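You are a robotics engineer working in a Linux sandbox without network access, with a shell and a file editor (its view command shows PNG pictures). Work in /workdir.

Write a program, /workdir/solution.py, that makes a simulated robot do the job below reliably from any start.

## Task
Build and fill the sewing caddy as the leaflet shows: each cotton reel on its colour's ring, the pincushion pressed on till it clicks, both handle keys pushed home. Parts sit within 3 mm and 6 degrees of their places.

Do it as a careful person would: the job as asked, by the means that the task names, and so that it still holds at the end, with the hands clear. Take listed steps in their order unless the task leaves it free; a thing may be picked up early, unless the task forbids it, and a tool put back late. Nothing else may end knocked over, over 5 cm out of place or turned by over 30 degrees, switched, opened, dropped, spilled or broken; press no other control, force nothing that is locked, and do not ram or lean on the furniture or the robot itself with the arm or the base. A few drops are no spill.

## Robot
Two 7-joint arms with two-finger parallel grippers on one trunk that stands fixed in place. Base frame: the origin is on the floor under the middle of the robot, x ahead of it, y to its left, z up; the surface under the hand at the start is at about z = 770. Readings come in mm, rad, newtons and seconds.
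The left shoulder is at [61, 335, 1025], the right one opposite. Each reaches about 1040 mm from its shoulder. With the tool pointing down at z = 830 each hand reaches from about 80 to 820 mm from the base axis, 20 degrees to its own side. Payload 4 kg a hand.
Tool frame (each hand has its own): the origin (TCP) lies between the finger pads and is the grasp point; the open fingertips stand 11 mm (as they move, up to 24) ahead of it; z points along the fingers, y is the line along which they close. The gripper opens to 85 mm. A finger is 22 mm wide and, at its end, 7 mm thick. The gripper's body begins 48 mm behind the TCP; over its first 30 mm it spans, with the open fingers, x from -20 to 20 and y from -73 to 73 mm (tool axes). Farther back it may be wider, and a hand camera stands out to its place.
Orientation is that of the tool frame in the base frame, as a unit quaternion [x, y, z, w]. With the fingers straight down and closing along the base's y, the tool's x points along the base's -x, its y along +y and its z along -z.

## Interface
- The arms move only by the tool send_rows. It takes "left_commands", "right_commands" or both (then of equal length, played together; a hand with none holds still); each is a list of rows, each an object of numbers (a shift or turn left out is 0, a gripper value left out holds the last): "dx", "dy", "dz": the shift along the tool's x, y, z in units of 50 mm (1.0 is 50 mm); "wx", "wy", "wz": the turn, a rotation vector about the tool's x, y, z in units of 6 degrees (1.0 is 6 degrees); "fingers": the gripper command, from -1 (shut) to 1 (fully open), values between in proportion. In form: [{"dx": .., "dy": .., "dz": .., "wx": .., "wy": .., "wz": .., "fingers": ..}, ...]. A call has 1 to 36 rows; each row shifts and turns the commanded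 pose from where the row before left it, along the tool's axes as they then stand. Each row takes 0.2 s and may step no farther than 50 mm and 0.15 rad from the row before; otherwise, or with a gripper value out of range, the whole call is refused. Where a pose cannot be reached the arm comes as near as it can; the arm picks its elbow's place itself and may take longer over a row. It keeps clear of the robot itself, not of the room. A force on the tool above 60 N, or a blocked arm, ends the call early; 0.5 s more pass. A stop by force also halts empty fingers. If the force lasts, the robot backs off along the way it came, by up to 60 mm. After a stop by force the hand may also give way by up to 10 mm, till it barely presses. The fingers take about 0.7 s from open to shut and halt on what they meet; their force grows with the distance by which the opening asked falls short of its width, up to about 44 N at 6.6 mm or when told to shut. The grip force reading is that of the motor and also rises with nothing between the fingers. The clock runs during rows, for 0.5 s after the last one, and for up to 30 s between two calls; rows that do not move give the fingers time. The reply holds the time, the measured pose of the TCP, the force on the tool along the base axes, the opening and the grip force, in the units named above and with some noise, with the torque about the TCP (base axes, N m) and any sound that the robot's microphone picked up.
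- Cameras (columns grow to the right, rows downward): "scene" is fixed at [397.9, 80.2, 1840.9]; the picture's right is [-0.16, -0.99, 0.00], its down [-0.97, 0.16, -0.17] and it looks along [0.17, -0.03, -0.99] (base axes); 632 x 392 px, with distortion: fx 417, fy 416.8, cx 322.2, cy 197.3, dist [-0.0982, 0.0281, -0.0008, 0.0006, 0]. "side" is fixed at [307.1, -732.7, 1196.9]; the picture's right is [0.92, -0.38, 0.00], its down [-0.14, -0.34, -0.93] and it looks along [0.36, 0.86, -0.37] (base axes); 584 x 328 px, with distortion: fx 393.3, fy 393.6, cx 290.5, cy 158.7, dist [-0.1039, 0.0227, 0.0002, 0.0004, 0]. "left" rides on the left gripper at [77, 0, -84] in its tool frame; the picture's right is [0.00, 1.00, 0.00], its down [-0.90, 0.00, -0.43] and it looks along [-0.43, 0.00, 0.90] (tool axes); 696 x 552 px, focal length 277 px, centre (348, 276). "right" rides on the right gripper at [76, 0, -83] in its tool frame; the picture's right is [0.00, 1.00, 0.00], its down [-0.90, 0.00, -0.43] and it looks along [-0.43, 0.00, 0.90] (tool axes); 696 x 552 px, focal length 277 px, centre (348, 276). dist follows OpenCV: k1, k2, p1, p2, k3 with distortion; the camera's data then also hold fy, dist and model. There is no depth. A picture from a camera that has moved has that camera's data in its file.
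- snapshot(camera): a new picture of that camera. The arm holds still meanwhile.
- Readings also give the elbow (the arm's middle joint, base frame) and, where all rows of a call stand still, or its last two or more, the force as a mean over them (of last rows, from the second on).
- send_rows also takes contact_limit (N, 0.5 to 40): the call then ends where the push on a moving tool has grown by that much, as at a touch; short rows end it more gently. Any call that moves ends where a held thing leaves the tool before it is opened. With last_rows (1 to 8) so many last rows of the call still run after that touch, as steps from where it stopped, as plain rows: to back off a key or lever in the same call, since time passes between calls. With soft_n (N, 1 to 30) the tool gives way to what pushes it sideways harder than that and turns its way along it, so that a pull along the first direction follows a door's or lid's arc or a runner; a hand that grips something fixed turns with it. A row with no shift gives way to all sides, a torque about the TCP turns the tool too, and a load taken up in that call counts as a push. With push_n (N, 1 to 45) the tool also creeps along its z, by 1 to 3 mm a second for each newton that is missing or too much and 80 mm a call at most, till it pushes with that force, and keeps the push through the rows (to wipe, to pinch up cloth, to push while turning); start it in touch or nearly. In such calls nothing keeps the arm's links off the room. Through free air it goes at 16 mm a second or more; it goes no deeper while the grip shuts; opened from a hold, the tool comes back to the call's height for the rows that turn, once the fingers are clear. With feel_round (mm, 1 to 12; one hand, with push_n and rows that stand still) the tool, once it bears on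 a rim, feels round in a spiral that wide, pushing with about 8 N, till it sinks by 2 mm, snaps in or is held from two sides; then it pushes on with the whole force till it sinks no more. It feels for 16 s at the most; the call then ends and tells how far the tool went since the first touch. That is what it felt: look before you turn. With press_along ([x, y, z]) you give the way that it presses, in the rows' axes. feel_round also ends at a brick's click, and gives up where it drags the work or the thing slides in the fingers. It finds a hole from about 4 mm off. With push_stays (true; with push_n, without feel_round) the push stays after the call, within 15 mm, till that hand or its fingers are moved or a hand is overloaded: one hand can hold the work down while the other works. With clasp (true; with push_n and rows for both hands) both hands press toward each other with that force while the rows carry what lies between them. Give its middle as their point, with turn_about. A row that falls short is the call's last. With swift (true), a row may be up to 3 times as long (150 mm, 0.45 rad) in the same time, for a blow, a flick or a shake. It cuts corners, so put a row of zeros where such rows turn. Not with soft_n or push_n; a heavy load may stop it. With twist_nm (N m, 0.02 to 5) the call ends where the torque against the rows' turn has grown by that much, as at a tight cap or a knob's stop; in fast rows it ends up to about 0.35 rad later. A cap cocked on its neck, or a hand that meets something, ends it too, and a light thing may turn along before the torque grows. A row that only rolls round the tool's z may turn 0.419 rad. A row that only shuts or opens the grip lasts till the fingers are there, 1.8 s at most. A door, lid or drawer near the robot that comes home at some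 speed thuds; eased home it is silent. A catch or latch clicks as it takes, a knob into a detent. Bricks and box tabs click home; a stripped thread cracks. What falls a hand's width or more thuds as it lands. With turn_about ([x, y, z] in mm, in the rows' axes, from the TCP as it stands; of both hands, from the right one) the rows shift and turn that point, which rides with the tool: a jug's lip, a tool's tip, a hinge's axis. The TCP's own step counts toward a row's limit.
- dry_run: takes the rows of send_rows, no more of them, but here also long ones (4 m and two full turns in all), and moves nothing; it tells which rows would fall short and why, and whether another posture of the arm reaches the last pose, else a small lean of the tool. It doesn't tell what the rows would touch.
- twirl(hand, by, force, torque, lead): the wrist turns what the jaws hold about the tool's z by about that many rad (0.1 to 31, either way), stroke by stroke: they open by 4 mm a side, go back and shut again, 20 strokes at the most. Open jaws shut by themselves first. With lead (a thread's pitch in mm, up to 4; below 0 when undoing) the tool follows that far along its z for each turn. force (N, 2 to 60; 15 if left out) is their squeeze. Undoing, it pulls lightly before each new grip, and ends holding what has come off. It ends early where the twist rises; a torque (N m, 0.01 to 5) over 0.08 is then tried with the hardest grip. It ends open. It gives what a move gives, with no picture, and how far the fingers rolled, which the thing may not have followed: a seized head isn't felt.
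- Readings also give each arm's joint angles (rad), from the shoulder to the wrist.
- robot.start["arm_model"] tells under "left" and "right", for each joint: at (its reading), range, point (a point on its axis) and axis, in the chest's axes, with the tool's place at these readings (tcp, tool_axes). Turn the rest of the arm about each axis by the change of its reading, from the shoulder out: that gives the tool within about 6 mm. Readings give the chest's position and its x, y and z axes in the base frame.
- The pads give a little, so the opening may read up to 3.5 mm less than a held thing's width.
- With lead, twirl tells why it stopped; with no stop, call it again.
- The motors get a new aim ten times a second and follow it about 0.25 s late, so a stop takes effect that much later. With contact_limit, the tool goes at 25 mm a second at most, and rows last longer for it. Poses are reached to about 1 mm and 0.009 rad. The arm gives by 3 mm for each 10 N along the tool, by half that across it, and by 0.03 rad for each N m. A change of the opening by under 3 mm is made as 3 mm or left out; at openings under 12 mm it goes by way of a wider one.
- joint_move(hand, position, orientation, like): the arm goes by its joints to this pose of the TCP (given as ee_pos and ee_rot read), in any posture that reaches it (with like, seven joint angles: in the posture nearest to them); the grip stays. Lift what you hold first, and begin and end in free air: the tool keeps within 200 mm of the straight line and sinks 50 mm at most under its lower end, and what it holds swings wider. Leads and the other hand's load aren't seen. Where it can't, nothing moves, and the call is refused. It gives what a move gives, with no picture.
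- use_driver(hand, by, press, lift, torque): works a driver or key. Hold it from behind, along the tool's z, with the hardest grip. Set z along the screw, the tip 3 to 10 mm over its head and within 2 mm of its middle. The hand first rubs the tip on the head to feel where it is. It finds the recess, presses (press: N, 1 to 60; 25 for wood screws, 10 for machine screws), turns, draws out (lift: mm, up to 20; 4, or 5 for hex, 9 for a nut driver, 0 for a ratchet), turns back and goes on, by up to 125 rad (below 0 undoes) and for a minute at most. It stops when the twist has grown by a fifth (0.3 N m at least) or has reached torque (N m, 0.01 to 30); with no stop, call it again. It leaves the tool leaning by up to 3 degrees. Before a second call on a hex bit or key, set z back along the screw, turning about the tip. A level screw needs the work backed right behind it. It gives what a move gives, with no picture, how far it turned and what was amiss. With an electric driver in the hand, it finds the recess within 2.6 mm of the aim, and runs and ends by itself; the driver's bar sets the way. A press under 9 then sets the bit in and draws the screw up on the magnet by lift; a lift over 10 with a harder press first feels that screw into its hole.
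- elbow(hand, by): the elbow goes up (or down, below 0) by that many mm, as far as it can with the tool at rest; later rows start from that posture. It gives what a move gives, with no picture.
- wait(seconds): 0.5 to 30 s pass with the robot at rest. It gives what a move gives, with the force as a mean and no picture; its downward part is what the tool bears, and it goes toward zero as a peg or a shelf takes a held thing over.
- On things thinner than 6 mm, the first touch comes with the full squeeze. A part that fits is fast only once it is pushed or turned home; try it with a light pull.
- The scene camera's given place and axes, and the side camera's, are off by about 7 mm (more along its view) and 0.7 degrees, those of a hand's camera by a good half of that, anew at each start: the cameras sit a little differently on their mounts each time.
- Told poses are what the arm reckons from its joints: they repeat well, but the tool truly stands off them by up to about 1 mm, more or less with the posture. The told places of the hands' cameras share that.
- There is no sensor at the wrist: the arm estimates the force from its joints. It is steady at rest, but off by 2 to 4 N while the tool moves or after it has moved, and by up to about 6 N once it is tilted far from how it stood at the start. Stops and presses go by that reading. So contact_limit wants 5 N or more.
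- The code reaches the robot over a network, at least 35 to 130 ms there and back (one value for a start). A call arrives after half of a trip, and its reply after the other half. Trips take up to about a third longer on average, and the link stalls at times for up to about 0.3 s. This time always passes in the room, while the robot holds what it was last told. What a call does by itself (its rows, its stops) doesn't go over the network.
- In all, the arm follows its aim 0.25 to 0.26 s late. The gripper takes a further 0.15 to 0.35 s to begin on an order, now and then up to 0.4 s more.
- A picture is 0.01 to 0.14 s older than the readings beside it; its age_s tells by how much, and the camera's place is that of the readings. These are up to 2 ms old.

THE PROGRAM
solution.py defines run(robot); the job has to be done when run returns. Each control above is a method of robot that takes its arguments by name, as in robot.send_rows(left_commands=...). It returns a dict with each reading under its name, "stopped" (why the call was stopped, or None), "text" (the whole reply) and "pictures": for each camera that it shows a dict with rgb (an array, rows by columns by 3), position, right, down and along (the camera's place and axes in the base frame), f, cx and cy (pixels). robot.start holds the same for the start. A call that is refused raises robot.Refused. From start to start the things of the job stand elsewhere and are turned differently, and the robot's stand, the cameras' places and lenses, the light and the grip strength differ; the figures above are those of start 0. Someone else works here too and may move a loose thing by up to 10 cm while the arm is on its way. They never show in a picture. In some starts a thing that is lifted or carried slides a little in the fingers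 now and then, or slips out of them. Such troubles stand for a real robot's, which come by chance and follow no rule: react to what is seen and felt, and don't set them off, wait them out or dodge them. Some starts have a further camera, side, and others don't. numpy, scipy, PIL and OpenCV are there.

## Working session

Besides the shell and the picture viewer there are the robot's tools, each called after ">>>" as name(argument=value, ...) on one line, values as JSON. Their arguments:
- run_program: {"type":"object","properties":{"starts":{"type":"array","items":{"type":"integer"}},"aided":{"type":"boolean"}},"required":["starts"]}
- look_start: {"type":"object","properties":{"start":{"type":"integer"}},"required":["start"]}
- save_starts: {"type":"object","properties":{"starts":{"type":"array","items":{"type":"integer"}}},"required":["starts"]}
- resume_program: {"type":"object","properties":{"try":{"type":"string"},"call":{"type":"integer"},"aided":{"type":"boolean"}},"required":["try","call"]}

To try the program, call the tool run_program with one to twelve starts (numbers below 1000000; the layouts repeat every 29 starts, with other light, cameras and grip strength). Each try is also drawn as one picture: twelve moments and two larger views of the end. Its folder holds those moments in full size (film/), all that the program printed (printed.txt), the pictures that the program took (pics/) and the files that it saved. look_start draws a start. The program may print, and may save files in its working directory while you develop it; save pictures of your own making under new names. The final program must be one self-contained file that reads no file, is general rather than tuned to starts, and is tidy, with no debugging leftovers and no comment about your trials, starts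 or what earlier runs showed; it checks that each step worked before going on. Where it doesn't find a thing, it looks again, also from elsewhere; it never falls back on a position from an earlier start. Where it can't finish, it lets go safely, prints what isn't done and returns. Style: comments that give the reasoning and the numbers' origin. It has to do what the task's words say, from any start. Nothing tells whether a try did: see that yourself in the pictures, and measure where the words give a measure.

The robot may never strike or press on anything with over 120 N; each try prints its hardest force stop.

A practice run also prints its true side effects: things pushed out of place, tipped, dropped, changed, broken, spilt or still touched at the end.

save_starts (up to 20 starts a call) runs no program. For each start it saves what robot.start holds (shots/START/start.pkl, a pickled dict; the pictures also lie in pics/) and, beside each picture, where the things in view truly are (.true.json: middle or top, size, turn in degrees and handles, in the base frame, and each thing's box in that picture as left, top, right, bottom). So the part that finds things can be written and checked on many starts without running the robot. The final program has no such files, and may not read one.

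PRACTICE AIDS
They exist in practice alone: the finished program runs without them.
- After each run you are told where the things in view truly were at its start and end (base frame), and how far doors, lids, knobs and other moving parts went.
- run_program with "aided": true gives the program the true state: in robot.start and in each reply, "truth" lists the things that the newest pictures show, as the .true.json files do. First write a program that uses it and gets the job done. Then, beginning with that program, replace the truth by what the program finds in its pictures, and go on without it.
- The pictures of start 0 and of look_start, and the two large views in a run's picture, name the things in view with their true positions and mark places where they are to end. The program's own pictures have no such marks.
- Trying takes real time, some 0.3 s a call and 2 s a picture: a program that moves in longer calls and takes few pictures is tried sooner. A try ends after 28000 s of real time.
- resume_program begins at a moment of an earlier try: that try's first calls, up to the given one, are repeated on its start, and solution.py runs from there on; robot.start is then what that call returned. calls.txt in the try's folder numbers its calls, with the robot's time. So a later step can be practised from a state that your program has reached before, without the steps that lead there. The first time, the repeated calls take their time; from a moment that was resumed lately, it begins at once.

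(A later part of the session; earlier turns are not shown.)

>>> run_program(starts=[45,46,47,48,49,50,51,52,53,54,55,43])

```text
start 45: the program ran to its end; ended at 888 s after 550 calls; force stops 0; side effects: none; picture: runs/016_start45/film.png
truly, at the start (base frame, mm): sewing caddy base middle [612.0, -4.0, 795.0], turned -10.0 degrees; caddy divider middle [665.0, 389.0, 802.0], turned -90.0 degrees; caddy upright middle [624.0, 450.0, 845.0], turned 73.0 degrees; handle key middle [577.0, 389.0, 803.0], turned 0.0 degrees; caddy divider middle [665.0, 329.0, 802.0], turned -90.0 degrees; caddy upright middle [529.0, 362.0, 845.0], turned 174.0 degrees; handle key middle [577.0, 329.0, 803.0], turned 0.0 degrees; caddy handle bar middle [670.0, 251.0, 812.0], turned 0.0 degrees; spool pin middle [648.0, -187.0, 817.0], turned -84.0 degrees; red cotton reel middle [596.0, -313.0, 820.0], turned -84.0 degrees; spool pin middle [652.0, -229.0, 817.0], turned -84.0 degrees; yellow cotton reel middle [525.0, -213.0, 820.0], turned -84.0 degrees; spool pin middle [657.0, -270.0, 817.0], turned -84.0 degrees; green cotton reel middle [541.0, -356.0, 820.0], turned -84.0 degrees; spool pin middle [662.0, -312.0, 817.0], turned -84.0 degrees; blue cotton reel middle [588.0, -242.0, 820.0], turned -84.0 degrees
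truly, at the end (base frame, mm): sewing caddy base middle [612.0, -4.0, 795.0], turned -10.0 degrees; caddy divider middle [570.0, -34.0, 805.0], turned 170.0 degrees; caddy upright middle [732.0, -24.0, 855.0], turned -10.0 degrees; handle key middle [494.0, 17.0, 920.0], turned 171.0 degrees; caddy divider middle [641.0, -46.0, 805.0], turned 170.0 degrees; caddy upright middle [492.0, 17.0, 855.0], turned -9.0 degrees; handle key middle [729.0, -24.0, 920.0], turned -10.0 degrees; caddy handle bar middle [612.0, -4.0, 906.0], turned -10.0 degrees; spool pin middle [714.0, 27.0, 824.0], turned -90.0 degrees; red cotton reel middle [524.0, 60.0, 832.0], turned -69.0 degrees; spool pin middle [667.0, 35.0, 824.0], turned -60.0 degrees; yellow cotton reel middle [573.0, 52.0, 832.0], turned -66.0 degrees; spool pin middle [620.0, 43.0, 824.0], turned -60.0 degrees; green cotton reel middle [619.0, 43.0, 832.0], turned -48.0 degrees; spool pin middle [572.0, 51.0, 824.0], turned -38.0 degrees; blue cotton reel middle [668.0, 35.0, 832.0], turned -41.0 degrees
Trouble: the divider slipped out of the left hand
The caddy is built and filled.

start 46: the program ran to its end; ended at 928 s after 574 calls; force stops 0; side effects: none; picture: runs/016_start46/film.png
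truly, at the start (base frame, mm): sewing caddy base middle [553.0, 2.0, 795.0], turned -33.0 degrees; caddy divider middle [673.0, 384.0, 802.0], turned -91.0 degrees; caddy upright middle [672.0, 453.0, 845.0], turned 50.0 degrees; handle key middle [585.0, 385.0, 803.0], turned -1.0 degrees; caddy divider middle [672.0, 324.0, 802.0], turned -91.0 degrees; caddy upright middle [762.0, 322.0, 851.0], turned -91.0 degrees; handle key middle [584.0, 325.0, 803.0], turned -1.0 degrees; caddy handle bar middle [676.0, 246.0, 812.0], turned -1.0 degrees; spool pin middle [588.0, -199.0, 817.0], turned -59.0 degrees; red cotton reel middle [594.0, -336.0, 820.0], turned -59.0 degrees; spool pin middle [610.0, -236.0, 817.0], turned -59.0 degrees; yellow cotton reel middle [487.0, -274.0, 820.0], turned -59.0 degrees; spool pin middle [631.0, -272.0, 817.0], turned -59.0 degrees; green cotton reel middle [561.0, -397.0, 820.0], turned -59.0 degrees; spool pin middle [653.0, -308.0, 817.0], turned -59.0 degrees; blue cotton reel middle [557.0, -274.0, 820.0], turned -59.0 degrees
truly, at the end (base frame, mm): sewing caddy base middle [553.0, 2.0, 795.0], turned -33.0 degrees; caddy divider middle [503.0, -8.0, 805.0], turned 147.0 degrees; caddy upright middle [451.0, 70.0, 855.0], turned -33.0 degrees; handle key middle [452.0, 68.0, 919.0], turned 147.0 degrees; caddy divider middle [563.0, -48.0, 805.0], turned 146.0 degrees; caddy upright middle [655.0, -65.0, 855.0], turned 147.0 degrees; handle key middle [652.0, -63.0, 919.0], turned -33.0 degrees; caddy handle bar middle [553.0, 3.0, 906.0], turned -33.0 degrees; spool pin middle [658.0, -11.0, 824.0], turned -43.0 degrees; red cotton reel middle [498.0, 95.0, 832.0], turned -34.0 degrees; spool pin middle [618.0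, 15.0, 824.0], turned -44.0 degrees; yellow cotton reel middle [537.0, 69.0, 832.0], turned -44.0 degrees; spool pin middle [579.0, 42.0, 824.0], turned -23.0 degrees; green cotton reel middle [579.0, 42.0, 832.0], turned -23.0 degrees; spool pin middle [538.0, 68.0, 825.0], turned -24.0 degrees; blue cotton reel middle [619.0, 16.0, 832.0], turned -44.0 degrees
The caddy is built and filled.

start 47: the program ran to its end; ended at 769 s after 525 calls; force stops 0; side effects: none; picture: runs/016_start47/film.png
truly, at the start (base frame, mm): sewing caddy base middle [581.0, -31.0, 795.0], turned 166.0 degrees; caddy divider middle [624.0, 377.0, 802.0], turned -90.0 degrees; caddy upright middle [714.0, 377.0, 851.0], turned -90.0 degrees; handle key middle [536.0, 376.0, 803.0], turned 0.0 degrees; caddy divider middle [624.0, 317.0, 802.0], turned -90.0 degrees; caddy upright middle [714.0, 317.0, 851.0], turned -90.0 degrees; handle key middle [536.0, 316.0, 803.0], turned 0.0 degrees; caddy handle bar middle [630.0, 239.0, 812.0], turned 0.0 degrees; spool pin middle [655.0, -231.0, 817.0], turned -72.0 degrees; red cotton reel middle [629.0, -365.0, 820.0], turned -72.0 degrees; spool pin middle [668.0, -271.0, 817.0], turned -72.0 degrees; yellow cotton reel middle [540.0, -281.0, 820.0], turned -72.0 degrees; spool pin middle [680.0, -311.0, 817.0], turned -72.0 degrees; green cotton reel middle [583.0, -418.0, 820.0], turned -72.0 degrees; spool pin middle [693.0, -351.0, 817.0], turned -72.0 degrees; blue cotton reel middle [608.0, -297.0, 820.0], turned -72.0 degrees
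truly, at the end (base frame, mm): sewing caddy base middle [581.0, -31.0, 795.0], turned 166.0 degrees; caddy divider middle [625.0, -4.0, 805.0], turned 166.0 degrees; caddy upright middle [700.0, -61.0, 855.0], turned 166.0 degrees; handle key middle [696.0, -61.0, 919.0], turned -14.0 degrees; caddy divider middle [555.0, 14.0, 805.0], turned 166.0 degrees; caddy upright middle [463.0, -1.0, 855.0], turned 165.0 degrees; handle key middle [465.0, -1.0, 919.0], turned 165.0 degrees; caddy handle bar middle [581.0, -31.0, 906.0], turned -14.0 degrees; spool pin middle [477.0, -53.0, 824.0], turned -44.0 degrees; red cotton reel middle [664.0, -100.0, 832.0], turned -45.0 degrees; spool pin middle [523.0, -65.0, 824.0], turned -54.0 degrees; yellow cotton reel middle [618.0, -88.0, 832.0], turned -57.0 degrees; spool pin middle [570.0, -76.0, 824.0], turned -45.0 degrees; green cotton reel middle [570.0, -76.0, 832.0], turned -35.0 degrees; spool pin middle [617.0, -88.0, 825.0], turned -46.0 degrees; blue cotton reel middle [523.0, -65.0, 832.0], turned -53.0 degrees
The caddy is built and filled.

start 48: the program ran to its end; ended at 832 s after 532 calls; force stops 0; side effects: none; picture: runs/016_start48/film.png
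truly, at the start (base frame, mm): sewing caddy base middle [635.0, 23.0, 795.0], turned 81.0 degrees; caddy divider middle [681.0, 389.0, 802.0], turned -92.0 degrees; caddy upright middle [741.0, 454.0, 845.0], turned -68.0 degrees; handle key middle [593.0, 392.0, 803.0], turned -2.0 degrees; caddy divider middle [679.0, 330.0, 802.0], turned -92.0 degrees; caddy upright middle [769.0, 327.0, 851.0], turned -92.0 degrees; handle key middle [591.0, 332.0, 803.0], turned -2.0 degrees; caddy handle bar middle [682.0, 251.0, 812.0], turned -2.0 degrees; spool pin middle [693.0, -191.0, 817.0], turned -88.0 degrees; red cotton reel middle [632.0, -313.0, 820.0], turned -88.0 degrees; spool pin middle [695.0, -233.0, 817.0], turned -88.0 degrees; yellow cotton reel middle [569.0, -207.0, 820.0], turned -88.0 degrees; spool pin middle [696.0, -275.0, 817.0], turned -88.0 degrees; green cotton reel middle [574.0, -351.0, 820.0], turned -88.0 degrees; spool pin middle [697.0, -317.0, 817.0], turned -88.0 degrees; blue cotton reel middle [630.0, -241.0, 820.0], turned -88.0 degrees
truly, at the end (base frame, mm): sewing caddy base middle [635.0, 23.0, 795.0], turned 81.0 degrees; caddy divider middle [665.0, -19.0, 805.0], turned -98.0 degrees; caddy upright middle [616.0, -98.0, 855.0], turned -99.0 degrees; handle key middle [616.0, -96.0, 919.0], turned -98.0 degrees; caddy divider middle [676.0, 53.0, 805.0], turned -98.0 degrees; caddy upright middle [653.0, 143.0, 855.0], turned -99.0 degrees; handle key middle [653.0, 140.0, 919.0], turned 81.0 degrees; caddy handle bar middle [634.0, 22.0, 906.0], turned -99.0 degrees; spool pin middle [602.0, 124.0, 825.0], turned -59.0 degrees; red cotton reel middle [574.0, -65.0, 832.0], turned -58.0 degrees; spool pin middle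 [595.0, 77.0, 824.0], turned -59.0 degrees; yellow cotton reel middle [582.0, -18.0, 832.0], turned -70.0 degrees; spool pin middle [589.0, 30.0, 825.0], turned -57.0 degrees; green cotton reel middle [589.0, 31.0, 832.0], turned -58.0 degrees; spool pin middle [581.0, -18.0, 825.0], turned -55.0 degrees; blue cotton reel middle [596.0, 77.0, 832.0], turned -61.0 degrees
The caddy is built and filled.

start 49: the program ran to its end; ended at 897 s after 565 calls; force stops 0; side effects: none; picture: runs/016_start49/film.png
truly, at the start (base frame, mm): sewing caddy base middle [570.0, 64.0, 795.0], turned 143.0 degrees; caddy divider middle [629.0, 432.0, 802.0], turned -96.0 degrees; caddy upright middle [718.0, 422.0, 851.0], turned -96.0 degrees; handle key middle [541.0, 442.0, 803.0], turned -6.0 degrees; caddy divider middle [622.0, 372.0, 802.0], turned -96.0 degrees; caddy upright middle [712.0, 363.0, 851.0], turned -96.0 degrees; handle key middle [535.0, 382.0, 803.0], turned -6.0 degrees; caddy handle bar middle [619.0, 294.0, 812.0], turned -6.0 degrees; spool pin middle [724.0, -188.0, 817.0], turned -99.0 degrees; red cotton reel middle [641.0, -295.0, 820.0], turned -99.0 degrees; spool pin middle [718.0, -229.0, 817.0], turned -99.0 degrees; yellow cotton reel middle [599.0, -179.0, 820.0], turned -99.0 degrees; spool pin middle [711.0, -271.0, 817.0], turned -99.0 degrees; green cotton reel middle [576.0, -321.0, 820.0], turned -99.0 degrees; spool pin middle [704.0, -312.0, 817.0], turned -99.0 degrees; blue cotton reel middle [652.0, -224.0, 820.0], turned -99.0 degrees
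truly, at the end (base frame, mm): sewing caddy base middle [569.0, 67.0, 795.0], turned 143.0 degrees; caddy divider middle [620.0, 74.0, 805.0], turned -38.0 degrees; caddy upright middle [666.0, -7.0, 855.0], turned 142.0 degrees; handle key middle [663.0, -5.0, 919.0], turned -38.0 degrees; caddy divider middle [563.0, 117.0, 805.0], turned -37.0 degrees; caddy upright middle [472.0, 141.0, 855.0], turned -38.0 degrees; handle key middle [474.0, 140.0, 919.0], turned 142.0 degrees; caddy handle bar middle [569.0, 67.0, 906.0], turned -38.0 degrees; spool pin middle [464.0, 88.0, 824.0], turned -62.0 degrees; red cotton reel middle [616.0, -29.0, 832.0], turned -78.0 degrees; spool pin middle [502.0, 59.0, 824.0], turned -75.0 degrees; yellow cotton reel middle [579.0, 0.0, 832.0], turned -98.0 degrees; spool pin middle [541.0, 30.0, 825.0], turned -66.0 degrees; green cotton reel middle [542.0, 30.0, 832.0], turned -79.0 degrees; spool pin middle [579.0, 1.0, 824.0], turned -70.0 degrees; blue cotton reel middle [503.0, 58.0, 832.0], turned -86.0 degrees
Trouble: the ribbon spool isn't where it was
The caddy is built and filled.

start 50: the program ran to its end; ended at 1084 s after 690 calls; force stops 0; side effects: none; picture: runs/016_start50/film.png
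truly, at the start (base frame, mm): sewing caddy base middle [650.0, -29.0, 795.0], turned 14.0 degrees; caddy divider middle [672.0, 345.0, 802.0], turned -92.0 degrees; caddy upright middle [789.0, 400.0, 845.0], turned -169.0 degrees; handle key middle [584.0, 348.0, 803.0], turned -2.0 degrees; caddy divider middle [670.0, 285.0, 802.0], turned -92.0 degrees; caddy upright middle [760.0, 281.0, 851.0], turned -92.0 degrees; handle key middle [582.0, 288.0, 803.0], turned -2.0 degrees; caddy handle bar middle [672.0, 207.0, 812.0], turned -2.0 degrees; spool pin middle [684.0, -234.0, 817.0], turned -79.0 degrees; red cotton reel middle [643.0, -364.0, 820.0], turned -79.0 degrees; spool pin middle [692.0, -275.0, 817.0], turned -79.0 degrees; yellow cotton reel middle [564.0, -270.0, 820.0], turned -79.0 degrees; spool pin middle [700.0, -317.0, 817.0], turned -79.0 degrees; green cotton reel middle [591.0, -411.0, 820.0], turned -79.0 degrees; spool pin middle [708.0, -358.0, 817.0], turned -79.0 degrees; blue cotton reel middle [630.0, -294.0, 820.0], turned -79.0 degrees
truly, at the end (base frame, mm): sewing caddy base middle [650.0, -29.0, 795.0], turned 14.0 degrees; caddy divider middle [624.0, -73.0, 805.0], turned -166.0 degrees; caddy upright middle [531.0, -59.0, 855.0], turned -166.0 degrees; handle key middle [559.0, -52.0, 919.0], turned -166.0 degrees; caddy divider middle [693.0, -55.0, 805.0], turned -166.0 degrees; caddy upright middle [768.0, 1.0, 855.0], turned -166.0 degrees; handle key middle [766.0, 0.0, 919.0], turned 14.0 degrees; caddy handle bar middle [650.0, -30.0, 906.0], turned 14.0 degrees; spool pin middle [731.0, 40.0, 824.0], turned -37.0 degrees; red cotton reel middle [546.0, -6.0, 832.0], turned -45.0 degrees; spool pin middle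 [685.0, 29.0, 824.0], turned -45.0 degrees; yellow cotton reel middle [592.0, 5.0, 832.0], turned -62.0 degrees; spool pin middle [638.0, 17.0, 824.0], turned -45.0 degrees; green cotton reel middle [637.0, 17.0, 832.0], turned -36.0 degrees; spool pin middle [592.0, 5.0, 824.0], turned -45.0 degrees; blue cotton reel middle [684.0, 28.0, 832.0], turned -15.0 degrees
Trouble: the pincushion slipped out of the left hand
Trouble: the handle bar slipped out of the left hand
Trouble: the right hand fell short of where it was to go
Trouble: the right hand fell short of where it was to go
Trouble: the right hand fell short of where it was to go
Trouble: the right hand fell short of where it was to go
Trouble: the right hand fell short of where it was to go
Trouble: the right hand fell short of where it was to go
Trouble: the right hand fell short of where it was to go
Trouble: the right hand fell short of where it was to go
Trouble: the right hand fell short of where it was to go
Trouble: the right hand fell short of where it was to go
Trouble: the right hand fell short of where it was to go
Trouble: the right hand fell short of where it was to go
Trouble: the right hand fell short of where it was to go
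Trouble: the right hand fell short of where it was to go
Trouble: the right hand fell short of where it was to go
Trouble: the right hand fell short of where it was to go
Trouble: the right hand fell short of where it was to go
Trouble: the right hand fell short of where it was to go
Trouble: the right hand fell short of where it was to go
Trouble: the right hand fell short of where it was to go
Trouble: the right hand fell short of where it was to go
Trouble: the right hand fell short of where it was to go
Trouble: the right hand fell short of where it was to go
Trouble: the right hand fell short of where it was to go
Trouble: the right hand fell short of where it was to go
Trouble: the right hand fell short of where it was to go
Trouble: the right hand fell short of where it was to go
Trouble: the right hand fell short of where it was to go
Trouble: the right hand fell short of where it was to go
Trouble: the right hand fell short of where it was to go
Trouble: the right hand fell short of where it was to go
Trouble: the right hand fell short of where it was to go
Trouble: the right hand fell short of where it was to go
Not done: key

start 51: the program ran to its end; ended at 875 s after 549 calls; force stops 0; side effects: none; picture: runs/016_start51/film.png
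truly, at the start (base frame, mm): sewing caddy base middle [683.0, -11.0, 795.0], turned 157.0 degrees; caddy divider middle [705.0, 300.0, 802.0], turned -90.0 degrees; caddy upright middle [765.0, 354.0, 845.0], turned 168.0 degrees; handle key middle [617.0, 300.0, 803.0], turned 0.0 degrees; caddy divider middle [705.0, 240.0, 802.0], turned -90.0 degrees; caddy upright middle [795.0, 240.0, 851.0], turned -90.0 degrees; handle key middle [617.0, 240.0, 803.0], turned 0.0 degrees; caddy handle bar middle [710.0, 162.0, 812.0], turned 0.0 degrees; spool pin middle [762.0, -308.0, 817.0], turned -111.0 degrees; red cotton reel middle [658.0, -397.0, 820.0], turned -111.0 degrees; spool pin middle [747.0, -348.0, 817.0], turned -111.0 degrees; yellow cotton reel middle [641.0, -275.0, 820.0], turned -111.0 degrees; spool pin middle [732.0, -387.0, 817.0], turned -111.0 degrees; green cotton reel middle [589.0, -410.0, 820.0], turned -111.0 degrees; spool pin middle [717.0, -426.0, 817.0], turned -111.0 degrees; blue cotton reel middle [684.0, -330.0, 820.0], turned -111.0 degrees
truly, at the end (base frame, mm): sewing caddy base middle [684.0, -12.0, 795.0], turned 157.0 degrees; caddy divider middle [731.0, 8.0, 805.0], turned -23.0 degrees; caddy upright middle [796.0, -59.0, 855.0], turned 157.0 degrees; handle key middle [793.0, -58.0, 919.0], turned -23.0 degrees; caddy divider middle [665.0, 36.0, 805.0], turned 157.0 degrees; caddy upright middle [571.0, 36.0, 855.0], turned 157.0 degrees; handle key middle [573.0, 35.0, 919.0], turned 157.0 degrees; caddy handle bar middle [683.0, -11.0, 906.0], turned -23.0 degrees; spool pin middle [578.0, -18.0, 825.0], turned -83.0 degrees; red cotton reel middle [755.0, -93.0, 832.0], turned -56.0 degrees; spool pin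 middle [621.0, -36.0, 824.0], turned -82.0 degrees; yellow cotton reel middle [710.0, -73.0, 832.0], turned -102.0 degrees; spool pin middle [666.0, -55.0, 825.0], turned -82.0 degrees; green cotton reel middle [667.0, -55.0, 832.0], turned -74.0 degrees; spool pin middle [710.0, -74.0, 824.0], turned -83.0 degrees; blue cotton reel middle [621.0, -35.0, 832.0], turned -82.0 degrees
The caddy is built and filled.

start 52: the program ran to its end; ended at 853 s after 543 calls; force stops 0; side effects: none; picture: runs/016_start52/film.png
truly, at the start (base frame, mm): sewing caddy base middle [616.0, 30.0, 795.0], turned -152.0 degrees; caddy divider middle [670.0, 387.0, 802.0], turned -87.0 degrees; caddy upright middle [716.0, 452.0, 845.0], turned -95.0 degrees; handle key middle [582.0, 382.0, 803.0], turned 3.0 degrees; caddy divider middle [673.0, 327.0, 802.0], turned -87.0 degrees; caddy upright middle [763.0, 331.0, 851.0], turned -87.0 degrees; handle key middle [585.0, 323.0, 803.0], turned 3.0 degrees; caddy handle bar middle [682.0, 249.0, 812.0], turned 3.0 degrees; spool pin middle [702.0, -209.0, 817.0], turned -72.0 degrees; red cotton reel middle [676.0, -343.0, 820.0], turned -72.0 degrees; spool pin middle [714.0, -249.0, 817.0], turned -72.0 degrees; yellow cotton reel middle [586.0, -258.0, 820.0], turned -72.0 degrees; spool pin middle [727.0, -289.0, 817.0], turned -72.0 degrees; green cotton reel middle [630.0, -395.0, 820.0], turned -72.0 degrees; spool pin middle [740.0, -329.0, 817.0], turned -72.0 degrees; blue cotton reel middle [654.0, -274.0, 820.0], turned -72.0 degrees
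truly, at the end (base frame, mm): sewing caddy base middle [616.0, 30.0, 795.0], turned -152.0 degrees; caddy divider middle [631.0, 79.0, 805.0], turned -152.0 degrees; caddy upright middle [724.0, 87.0, 855.0], turned -152.0 degrees; handle key middle [721.0, 85.0, 920.0], turned 28.0 degrees; caddy divider middle [567.0, 45.0, 805.0], turned -152.0 degrees; caddy upright middle [508.0, -27.0, 855.0], turned -152.0 degrees; handle key middle [510.0, -26.0, 919.0], turned -152.0 degrees; caddy handle bar middle [616.0, 29.0, 906.0], turned 28.0 degrees; spool pin middle [554.0, -56.0, 825.0], turned -48.0 degrees; red cotton reel middle [723.0, 34.0, 832.0], turned -10.0 degrees; spool pin middle [595.0, -34.0, 824.0], turned -50.0 degrees; yellow cotton reel middle [681.0, 10.0, 832.0], turned -91.0 degrees; spool pin middle [638.0, -11.0, 824.0], turned -49.0 degrees; green cotton reel middle [638.0, -11.0, 832.0], turned -45.0 degrees; spool pin middle [680.0, 11.0, 825.0], turned -47.0 degrees; blue cotton reel middle [596.0, -33.0, 832.0], turned -50.0 degrees
Trouble: the reel slipped out of the right hand
The caddy is built and filled.

start 53: the program ran to its end; ended at 763 s after 521 calls; force stops 0; side effects: none; picture: runs/016_start53/film.png
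truly, at the start (base frame, mm): sewing caddy base middle [560.0, -2.0, 795.0], turned 6.0 degrees; caddy divider middle [676.0, 432.0, 802.0], turned -95.0 degrees; caddy upright middle [766.0, 425.0, 851.0], turned -95.0 degrees; handle key middle [589.0, 439.0, 803.0], turned -5.0 degrees; caddy divider middle [671.0, 373.0, 802.0], turned -95.0 degrees; caddy upright middle [761.0, 365.0, 851.0], turned -95.0 degrees; handle key middle [584.0, 380.0, 803.0], turned -5.0 degrees; caddy handle bar middle [670.0, 294.0, 812.0], turned -5.0 degrees; spool pin middle [667.0, -183.0, 817.0], turned -80.0 degrees; red cotton reel middle [624.0, -312.0, 820.0], turned -80.0 degrees; spool pin middle [674.0, -224.0, 817.0], turned -80.0 degrees; yellow cotton reel middle [546.0, -216.0, 820.0], turned -80.0 degrees; spool pin middle [682.0, -266.0, 817.0], turned -80.0 degrees; green cotton reel middle [571.0, -358.0, 820.0], turned -80.0 degrees; spool pin middle [689.0, -307.0, 817.0], turned -80.0 degrees; blue cotton reel middle [611.0, -241.0, 820.0], turned -80.0 degrees
truly, at the end (base frame, mm): sewing caddy base middle [560.0, -2.0, 795.0], turned 7.0 degrees; caddy divider middle [528.0, -42.0, 805.0], turned -174.0 degrees; caddy upright middle [439.0, -16.0, 855.0], turned -174.0 degrees; handle key middle [441.0, -15.0, 919.0], turned -174.0 degrees; caddy divider middle [600.0, -34.0, 805.0], turned -173.0 degrees; caddy upright middle [682.0, 12.0, 855.0], turned -173.0 degrees; handle key middle [678.0, 12.0, 919.0], turned 7.0 degrees; caddy handle bar middle [560.0, -2.0, 906.0], turned 6.0 degrees; spool pin middle [650.0, 56.0, 824.0], turned -54.0 degrees; red cotton reel middle [460.0, 35.0, 832.0], turned -31.0 degrees; spool pin middle [602.0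, 50.0, 824.0], turned -54.0 degrees; yellow cotton reel middle [508.0, 40.0, 832.0], turned -53.0 degrees; spool pin middle [555.0, 45.0, 825.0], turned -54.0 degrees; green cotton reel middle [556.0, 45.0, 832.0], turned -43.0 degrees; spool pin middle [507.0, 39.0, 824.0], turned -43.0 degrees; blue cotton reel middle [602.0, 51.0, 832.0], turned -53.0 degrees
The caddy is built and filled.

start 54: the program ran to its end; ended at 808 s after 524 calls; force stops 0; side effects: none; picture: runs/016_start54/film.png
truly, at the start (base frame, mm): sewing caddy base middle [646.0, 66.0, 795.0], turned 103.0 degrees; caddy divider middle [640.0, 435.0, 802.0], turned -106.0 degrees; caddy upright middle [727.0, 411.0, 851.0], turned -106.0 degrees; handle key middle [555.0, 459.0, 803.0], turned -16.0 degrees; caddy divider middle [624.0, 377.0, 802.0], turned -106.0 degrees; caddy upright middle [711.0, 353.0, 851.0], turned -106.0 degrees; handle key middle [539.0, 401.0, 803.0], turned -16.0 degrees; caddy handle bar middle [608.0, 301.0, 812.0], turned -16.0 degrees; spool pin middle [690.0, -178.0, 817.0], turned -85.0 degrees; red cotton reel middle [636.0, -303.0, 820.0], turned -85.0 degrees; spool pin middle [694.0, -219.0, 817.0], turned -85.0 degrees; yellow cotton reel middle [567.0, -201.0, 820.0], turned -85.0 degrees; spool pin middle [698.0, -261.0, 817.0], turned -85.0 degrees; green cotton reel middle [580.0, -345.0, 820.0], turned -85.0 degrees; spool pin middle [702.0, -303.0, 817.0], turned -85.0 degrees; blue cotton reel middle [630.0, -232.0, 820.0], turned -85.0 degrees
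truly, at the end (base frame, mm): sewing caddy base middle [646.0, 66.0, 795.0], turned 103.0 degrees; caddy divider middle [690.0, 39.0, 805.0], turned -77.0 degrees; caddy upright middle [673.0, -53.0, 855.0], turned -77.0 degrees; handle key middle [672.0, -50.0, 919.0], turned -77.0 degrees; caddy divider middle [674.0, 110.0, 805.0], turned -77.0 degrees; caddy upright middle [620.0, 185.0, 855.0], turned -77.0 degrees; handle key middle [620.0, 184.0, 919.0], turned 103.0 degrees; caddy handle bar middle [646.0, 67.0, 906.0], turned -78.0 degrees; spool pin middle [579.0, 149.0, 825.0], turned -59.0 degrees; red cotton reel middle [623.0, -38.0, 832.0], turned -67.0 degrees; spool pin middle [590.0, 103.0, 824.0], turned -47.0 degrees; yellow cotton reel middle [611.0, 9.0, 832.0], turned -50.0 degrees; spool pin middle [601.0, 56.0, 825.0], turned -58.0 degrees; green cotton reel middle [602.0, 56.0, 832.0], turned -36.0 degrees; spool pin middle [611.0, 9.0, 824.0], turned -58.0 degrees; blue cotton reel middle [590.0, 103.0, 832.0], turned -38.0 degrees
Trouble: the upright missed its seat
The caddy is built and filled.

start 55: the program ran to its end; ended at 962 s after 572 calls; force stops 0; side effects: none; picture: runs/016_start55/film.png
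truly, at the start (base frame, mm): sewing caddy base middle [618.0, 147.0, 795.0], turned 173.0 degrees; caddy divider middle [724.0, 433.0, 802.0], turned -91.0 degrees; caddy upright middle [731.0, 494.0, 845.0], turned -56.0 degrees; handle key middle [636.0, 434.0, 803.0], turned -1.0 degrees; caddy divider middle [723.0, 373.0, 802.0], turned -91.0 degrees; caddy upright middle [813.0, 372.0, 851.0], turned -91.0 degrees; handle key middle [635.0, 374.0, 803.0], turned -1.0 degrees; caddy handle bar middle [727.0, 295.0, 812.0], turned -1.0 degrees; spool pin middle [690.0, -128.0, 817.0], turned -96.0 degrees; red cotton reel middle [613.0, -240.0, 820.0], turned -96.0 degrees; spool pin middle [686.0, -170.0, 817.0], turned -96.0 degrees; yellow cotton reel middle [565.0, -126.0, 820.0], turned -96.0 degrees; spool pin middle [681.0, -212.0, 817.0], turned -96.0 degrees; green cotton reel middle [549.0, -270.0, 820.0], turned -96.0 degrees; spool pin middle [677.0, -253.0, 817.0], turned -96.0 degrees; blue cotton reel middle [620.0, -169.0, 820.0], turned -96.0 degrees
truly, at the end (base frame, mm): sewing caddy base middle [618.0, 147.0, 795.0], turned 173.0 degrees; caddy divider middle [658.0, 179.0, 805.0], turned 172.0 degrees; caddy upright middle [739.0, 131.0, 855.0], turned -8.0 degrees; handle key middle [737.0, 132.0, 919.0], turned -8.0 degrees; caddy divider middle [587.0, 188.0, 805.0], turned 173.0 degrees; caddy upright middle [497.0, 163.0, 855.0], turned 173.0 degrees; handle key middle [499.0, 163.0, 919.0], turned 172.0 degrees; caddy handle bar middle [618.0, 147.0, 906.0], turned -8.0 degrees; spool pin middle [517.0, 113.0, 824.0], turned -65.0 degrees; red cotton reel middle [706.0, 87.0, 832.0], turned -113.0 degrees; spool pin middle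 [565.0, 107.0, 825.0], turned -67.0 degrees; yellow cotton reel middle [660.0, 93.0, 832.0], turned -68.0 degrees; spool pin middle [613.0, 100.0, 825.0], turned -67.0 degrees; green cotton reel middle [613.0, 100.0, 832.0], turned -100.0 degrees; spool pin middle [659.0, 94.0, 824.0], turned -57.0 degrees; blue cotton reel middle [565.0, 107.0, 832.0], turned -65.0 degrees
The caddy is built and filled.

start 43: the program ran to its end; ended at 802 s after 530 calls; force stops 0; side effects: none; picture: runs/016_start43/film.png
truly, at the start (base frame, mm): sewing caddy base middle [693.0, -95.0, 795.0], turned -173.0 degrees; caddy divider middle [679.0, 290.0, 802.0], turned -103.0 degrees; caddy upright middle [709.0, 406.0, 845.0], turned -14.0 degrees; handle key middle [593.0, 310.0, 803.0], turned -13.0 degrees; caddy divider middle [665.0, 232.0, 802.0], turned -103.0 degrees; caddy upright middle [753.0, 212.0, 851.0], turned -103.0 degrees; handle key middle [580.0, 251.0, 803.0], turned -13.0 degrees; caddy handle bar middle [653.0, 155.0, 812.0], turned -13.0 degrees; spool pin middle [669.0, -266.0, 817.0], turned -78.0 degrees; red cotton reel middle [630.0, -397.0, 820.0], turned -78.0 degrees; spool pin middle [677.0, -307.0, 817.0], turned -78.0 degrees; yellow cotton reel middle [549.0, -303.0, 820.0], turned -78.0 degrees; spool pin middle [686.0, -348.0, 817.0], turned -78.0 degrees; green cotton reel middle [579.0, -444.0, 820.0], turned -78.0 degrees; spool pin middle [695.0, -389.0, 817.0], turned -78.0 degrees; blue cotton reel middle [615.0, -326.0, 820.0], turned -78.0 degrees
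truly, at the end (base frame, mm): sewing caddy base middle [693.0, -95.0, 795.0], turned -173.0 degrees; caddy divider middle [725.0, -55.0, 805.0], turned -173.0 degrees; caddy upright middle [815.0, -81.0, 855.0], turned 7.0 degrees; handle key middle [811.0, -81.0, 919.0], turned 7.0 degrees; caddy divider middle [653.0, -64.0, 805.0], turned -173.0 degrees; caddy upright middle [572.0, -109.0, 855.0], turned -173.0 degrees; handle key middle [574.0, -110.0, 919.0], turned -173.0 degrees; caddy handle bar middle [693.0, -95.0, 906.0], turned 7.0 degrees; spool pin middle [603.0, -153.0, 824.0], turned -63.0 degrees; red cotton reel middle [795.0, -131.0, 832.0], turned -92.0 degrees; spool pin middle [651.0, -148.0, 824.0], turned -63.0 degrees; yellow cotton reel middle [747.0, -136.0, 832.0], turned -127.0 degrees; spool pin middle [699.0, -142.0, 824.0], turned -59.0 degrees; green cotton reel middle [700.0, -142.0, 832.0], turned -54.0 degrees; spool pin middle [747.0, -136.0, 824.0], turned -54.0 degrees; blue cotton reel middle [651.0, -148.0, 832.0], turned -62.0 degrees
The caddy is built and filled.
```

```bash
cd /workdir && ls && W=220 ./L 16 50 'key|TROUBLE' | head -80
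```

```text
L
R
ba.py
build.sh
dev.py
ef.py
explib.py
geo.py
kin.py
m1.py
m1x.py
m2.py
m3.py
m4.py
m5.py
m6.py
m7.py
mont.py
ortho.py
pics
prof.py
runs
shots
solution.py
src
start0
t1.py
t10.py
t11.py
t12.py
t13.py
t14.py
t15.py
t2.py
t3.py
t4.py
t5.py
t6.py
t7.py
t8.py
t9.py
tmp
v1.py
v2.py
v3.py
v4.py
v5.py
200:TROUBLE the pincushion slipped out of the left hand call 136
651:TROUBLE the handle bar slipped out of the left hand call 435
708:===== key
709:plan key right tilt 35 w 16 cost 9.7 head -2 
714:review key 0.81/93 (-10.01 -105.73 -0.03 | 89.71 -0.01 -0.01)
718:review key 0.78/76 (-9.92 -104.66 -0.02 | 89.95 -0.02 -0.02)
722:GRIP key 16.0 [-0.3   0.48  0.66]
728:line_up key base (649.54 -28.96 805.97 | 14.13 -0.08 -0.05) [0.86/86, 0.79/385] held (0.87 -0.99 0.04 | 2.22 -0.11 0.11) [0.92/64, 0.69/57]
739:CHECK key [0.76/62, 0.85/48] (-15.00 -0.69 -0.78 | -0.34 -0.60 0.08)
742:TROUBLE the right hand fell short of where it was to go call 492
763:CHECK key [0.00/0, 0.78/79] (-14.83 -0.20 -0.37 | -0.78 -0.60 -0.18)
795:CHECK key [0.00/0, 0.78/49] (-0.01 -0.02 0.51 | 0.04 0.01 -0.51)
796:===== key
797:plan key left tilt -5 w 16 cost 8.1 head -2 
802:review key 0.89/89 (-70.01 -104.09 -0.06 | 90.10 -0.00 -0.00)
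806:review key 0.79/104 (-70.02 -104.35 -0.13 | 90.17 -0.02 0.01)
810:GRIP key 16.0 [ 0.13  0.71 -0.35]
835:line_up key base (649.97 -27.80 805.68 | 14.22 0.05 0.34) [0.86/227, 0.82/231] held (-0.07 0.74 0.03 | -2.32 0.00 -0.00) [0.71/55, 0.00/0]
844:line_up key base (649.77 -27.74 805.57 | 14.25 0.08 0.39) [0.85/227, 0.87/252] held (0.57 0.25 -0.01 | -3.44 0.02 -0.02) [0.74/56, 0.00/0]
848:line_up key base (649.80 -27.78 805.60 | 14.24 0.09 0.39) [0.85/227, 0.86/252] held (0.43 -0.53 0.02 | -0.91 0.02 -0.02) [0.69/58, 0.00/0]
871:line_up key base (650.01 -28.18 805.53 | 14.15 0.10 0.25) [0.85/251, 0.83/208] held (-21.25 22.37 0.00 | -48.96 0.00 -0.01) [0.74/20, 0.00/0]
875:line_up key base (649.94 -28.19 805.57 | 14.15 0.11 0.26) [0.84/251, 0.82/208] held (0.07 1.38 -0.01 | 2.57 -0.00 0.00) [0.78/20, 0.00/0]
879:line_up key base (649.95 -28.19 805.55 | 14.15 0.12 0.26) [0.84/253, 0.82/208] held (0.69 -1.48 -0.00 | -1.00 -0.00 0.00) [0.74/20, 0.00/0]
904:line_up key base (650.14 -27.86 806.27 | 14.32 -0.06 0.10) [0.73/199, 0.87/77] held (22.55 12.24 0.18 | 52.89 0.05 -0.08) [0.90/55, 0.35/51]
914:line_up key base (650.08 -27.88 806.24 | 14.33 -0.03 0.09) [0.72/199, 0.88/66] held (-0.05 0.06 0.00 | -0.01 -0.02 -0.04) [0.90/55, 0.39/51]
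924:line_up key base (650.14 -27.73 806.19 | 14.33 -0.04 0.11) [0.73/199, 0.85/63] held (3.83 -5.53 -0.04 | -1.36 0.03 -0.04) [0.85/55, 0.67/41]
929:TROUBLE the right hand fell short of where it was to go call 615
933:TROUBLE the right hand fell short of where it was to go call 618
937:TROUBLE the right hand fell short of where it was to go call 621
941:TROUBLE the right hand fell short of where it was to go call 624
945:TROUBLE the right hand fell short of where it was to go call 627
949:TROUBLE the right hand fell short of where it was to go call 630
953:TROUBLE the right hand fell short of where it was to go call 633
957:TROUBLE the right hand fell short of where it was to go call 636
961:TROUBLE the right hand fell short of where it was to go call 639
965:TROUBLE the right hand fell short of where it was to go call 642
969:===== key
970:plan key right tilt 10 w 16 cost 1.4 head 14 
974:TROUBLE the right hand fell short of where it was to go call 648
975:plan key right tilt 10 w 16 cost 1.4 head 14 
978:TROUBLE the right hand fell short of where it was to go call 650
979:plan key right tilt 10 w 16 cost 1.4 head 14 
982:TROUBLE the right hand fell short of where it was to go call 652
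983:plan key right tilt 10 w 16 cost 1.4 head 14 
986:TROUBLE the right hand fell short of where it was to go call 654
987:plan key right tilt 10 w 16 cost 1.4 head 14 
990:TROUBLE the right hand fell short of where it was to go call 656
991:plan key right tilt 10 w 16 cost 1.4 head 14 
994:TROUBLE the right hand fell short of where it was to go call 658
995:plan key right tilt 10 w 16 cost 1.4 head 14 
998:TROUBLE the right hand fell short of where it was to go call 660
999:plan key right tilt 10 w 16 cost 1.4 head 14 
1002:TROUBLE the right hand fell short of where it was to go call 662
1003:plan key right tilt 10 w 16 cost 1.4 head 14 
1006:TROUBLE the right hand fell short of where it was to go call 664
1007:plan key right tilt 10 w 16 cost 1.4 head 14 
1010:TROUBLE the right hand fell short of where it was to go call 666
1011:===== key
1012:plan key right tilt 10 w 16 cost 1.4 head 14 
1015:TROUBLE the right hand fell short of where it was to go call 668
1016:plan key right tilt 10 w 16 cost 1.4 head 14 
1019:TROUBLE the right hand fell short of where it was to go call 670
1020:plan key right tilt 10 w 16 cost 1.4 head 14 
1023:TROUBLE the right hand fell short of where it was to go call 672
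1024:plan key right tilt 10 w 16 cost 1.4 head 14 
1027:TROUBLE the right hand fell short of where it was to go call 674
1028:plan key right tilt 10 w 16 cost 1.4 head 14 
1031:TROUBLE the right hand fell short of where it was to go call 676
1032:plan key right tilt 10 w 16 cost 1.4 head 14 
1035:TROUBLE the right hand fell short of where it was to go call 678
1036:plan key right tilt 10 w 16 cost 1.4 head 14 
1039:TROUBLE the right hand fell short of where it was to go call 680
1040:plan key right tilt 10 w 16 cost 1.4 head 14 
1043:TROUBLE the right hand fell short of where it was to go call 682
1044:plan key right tilt 10 w 16 cost 1.4 head 14 
1047:TROUBLE the right hand fell short of where it was to go call 684
1048:plan key right tilt 10 w 16 cost 1.4 head 14 
1051:TROUBLE the right hand fell short of where it was to go call 686
1052:GAVE UP key
1057:RESULT ['key']
```

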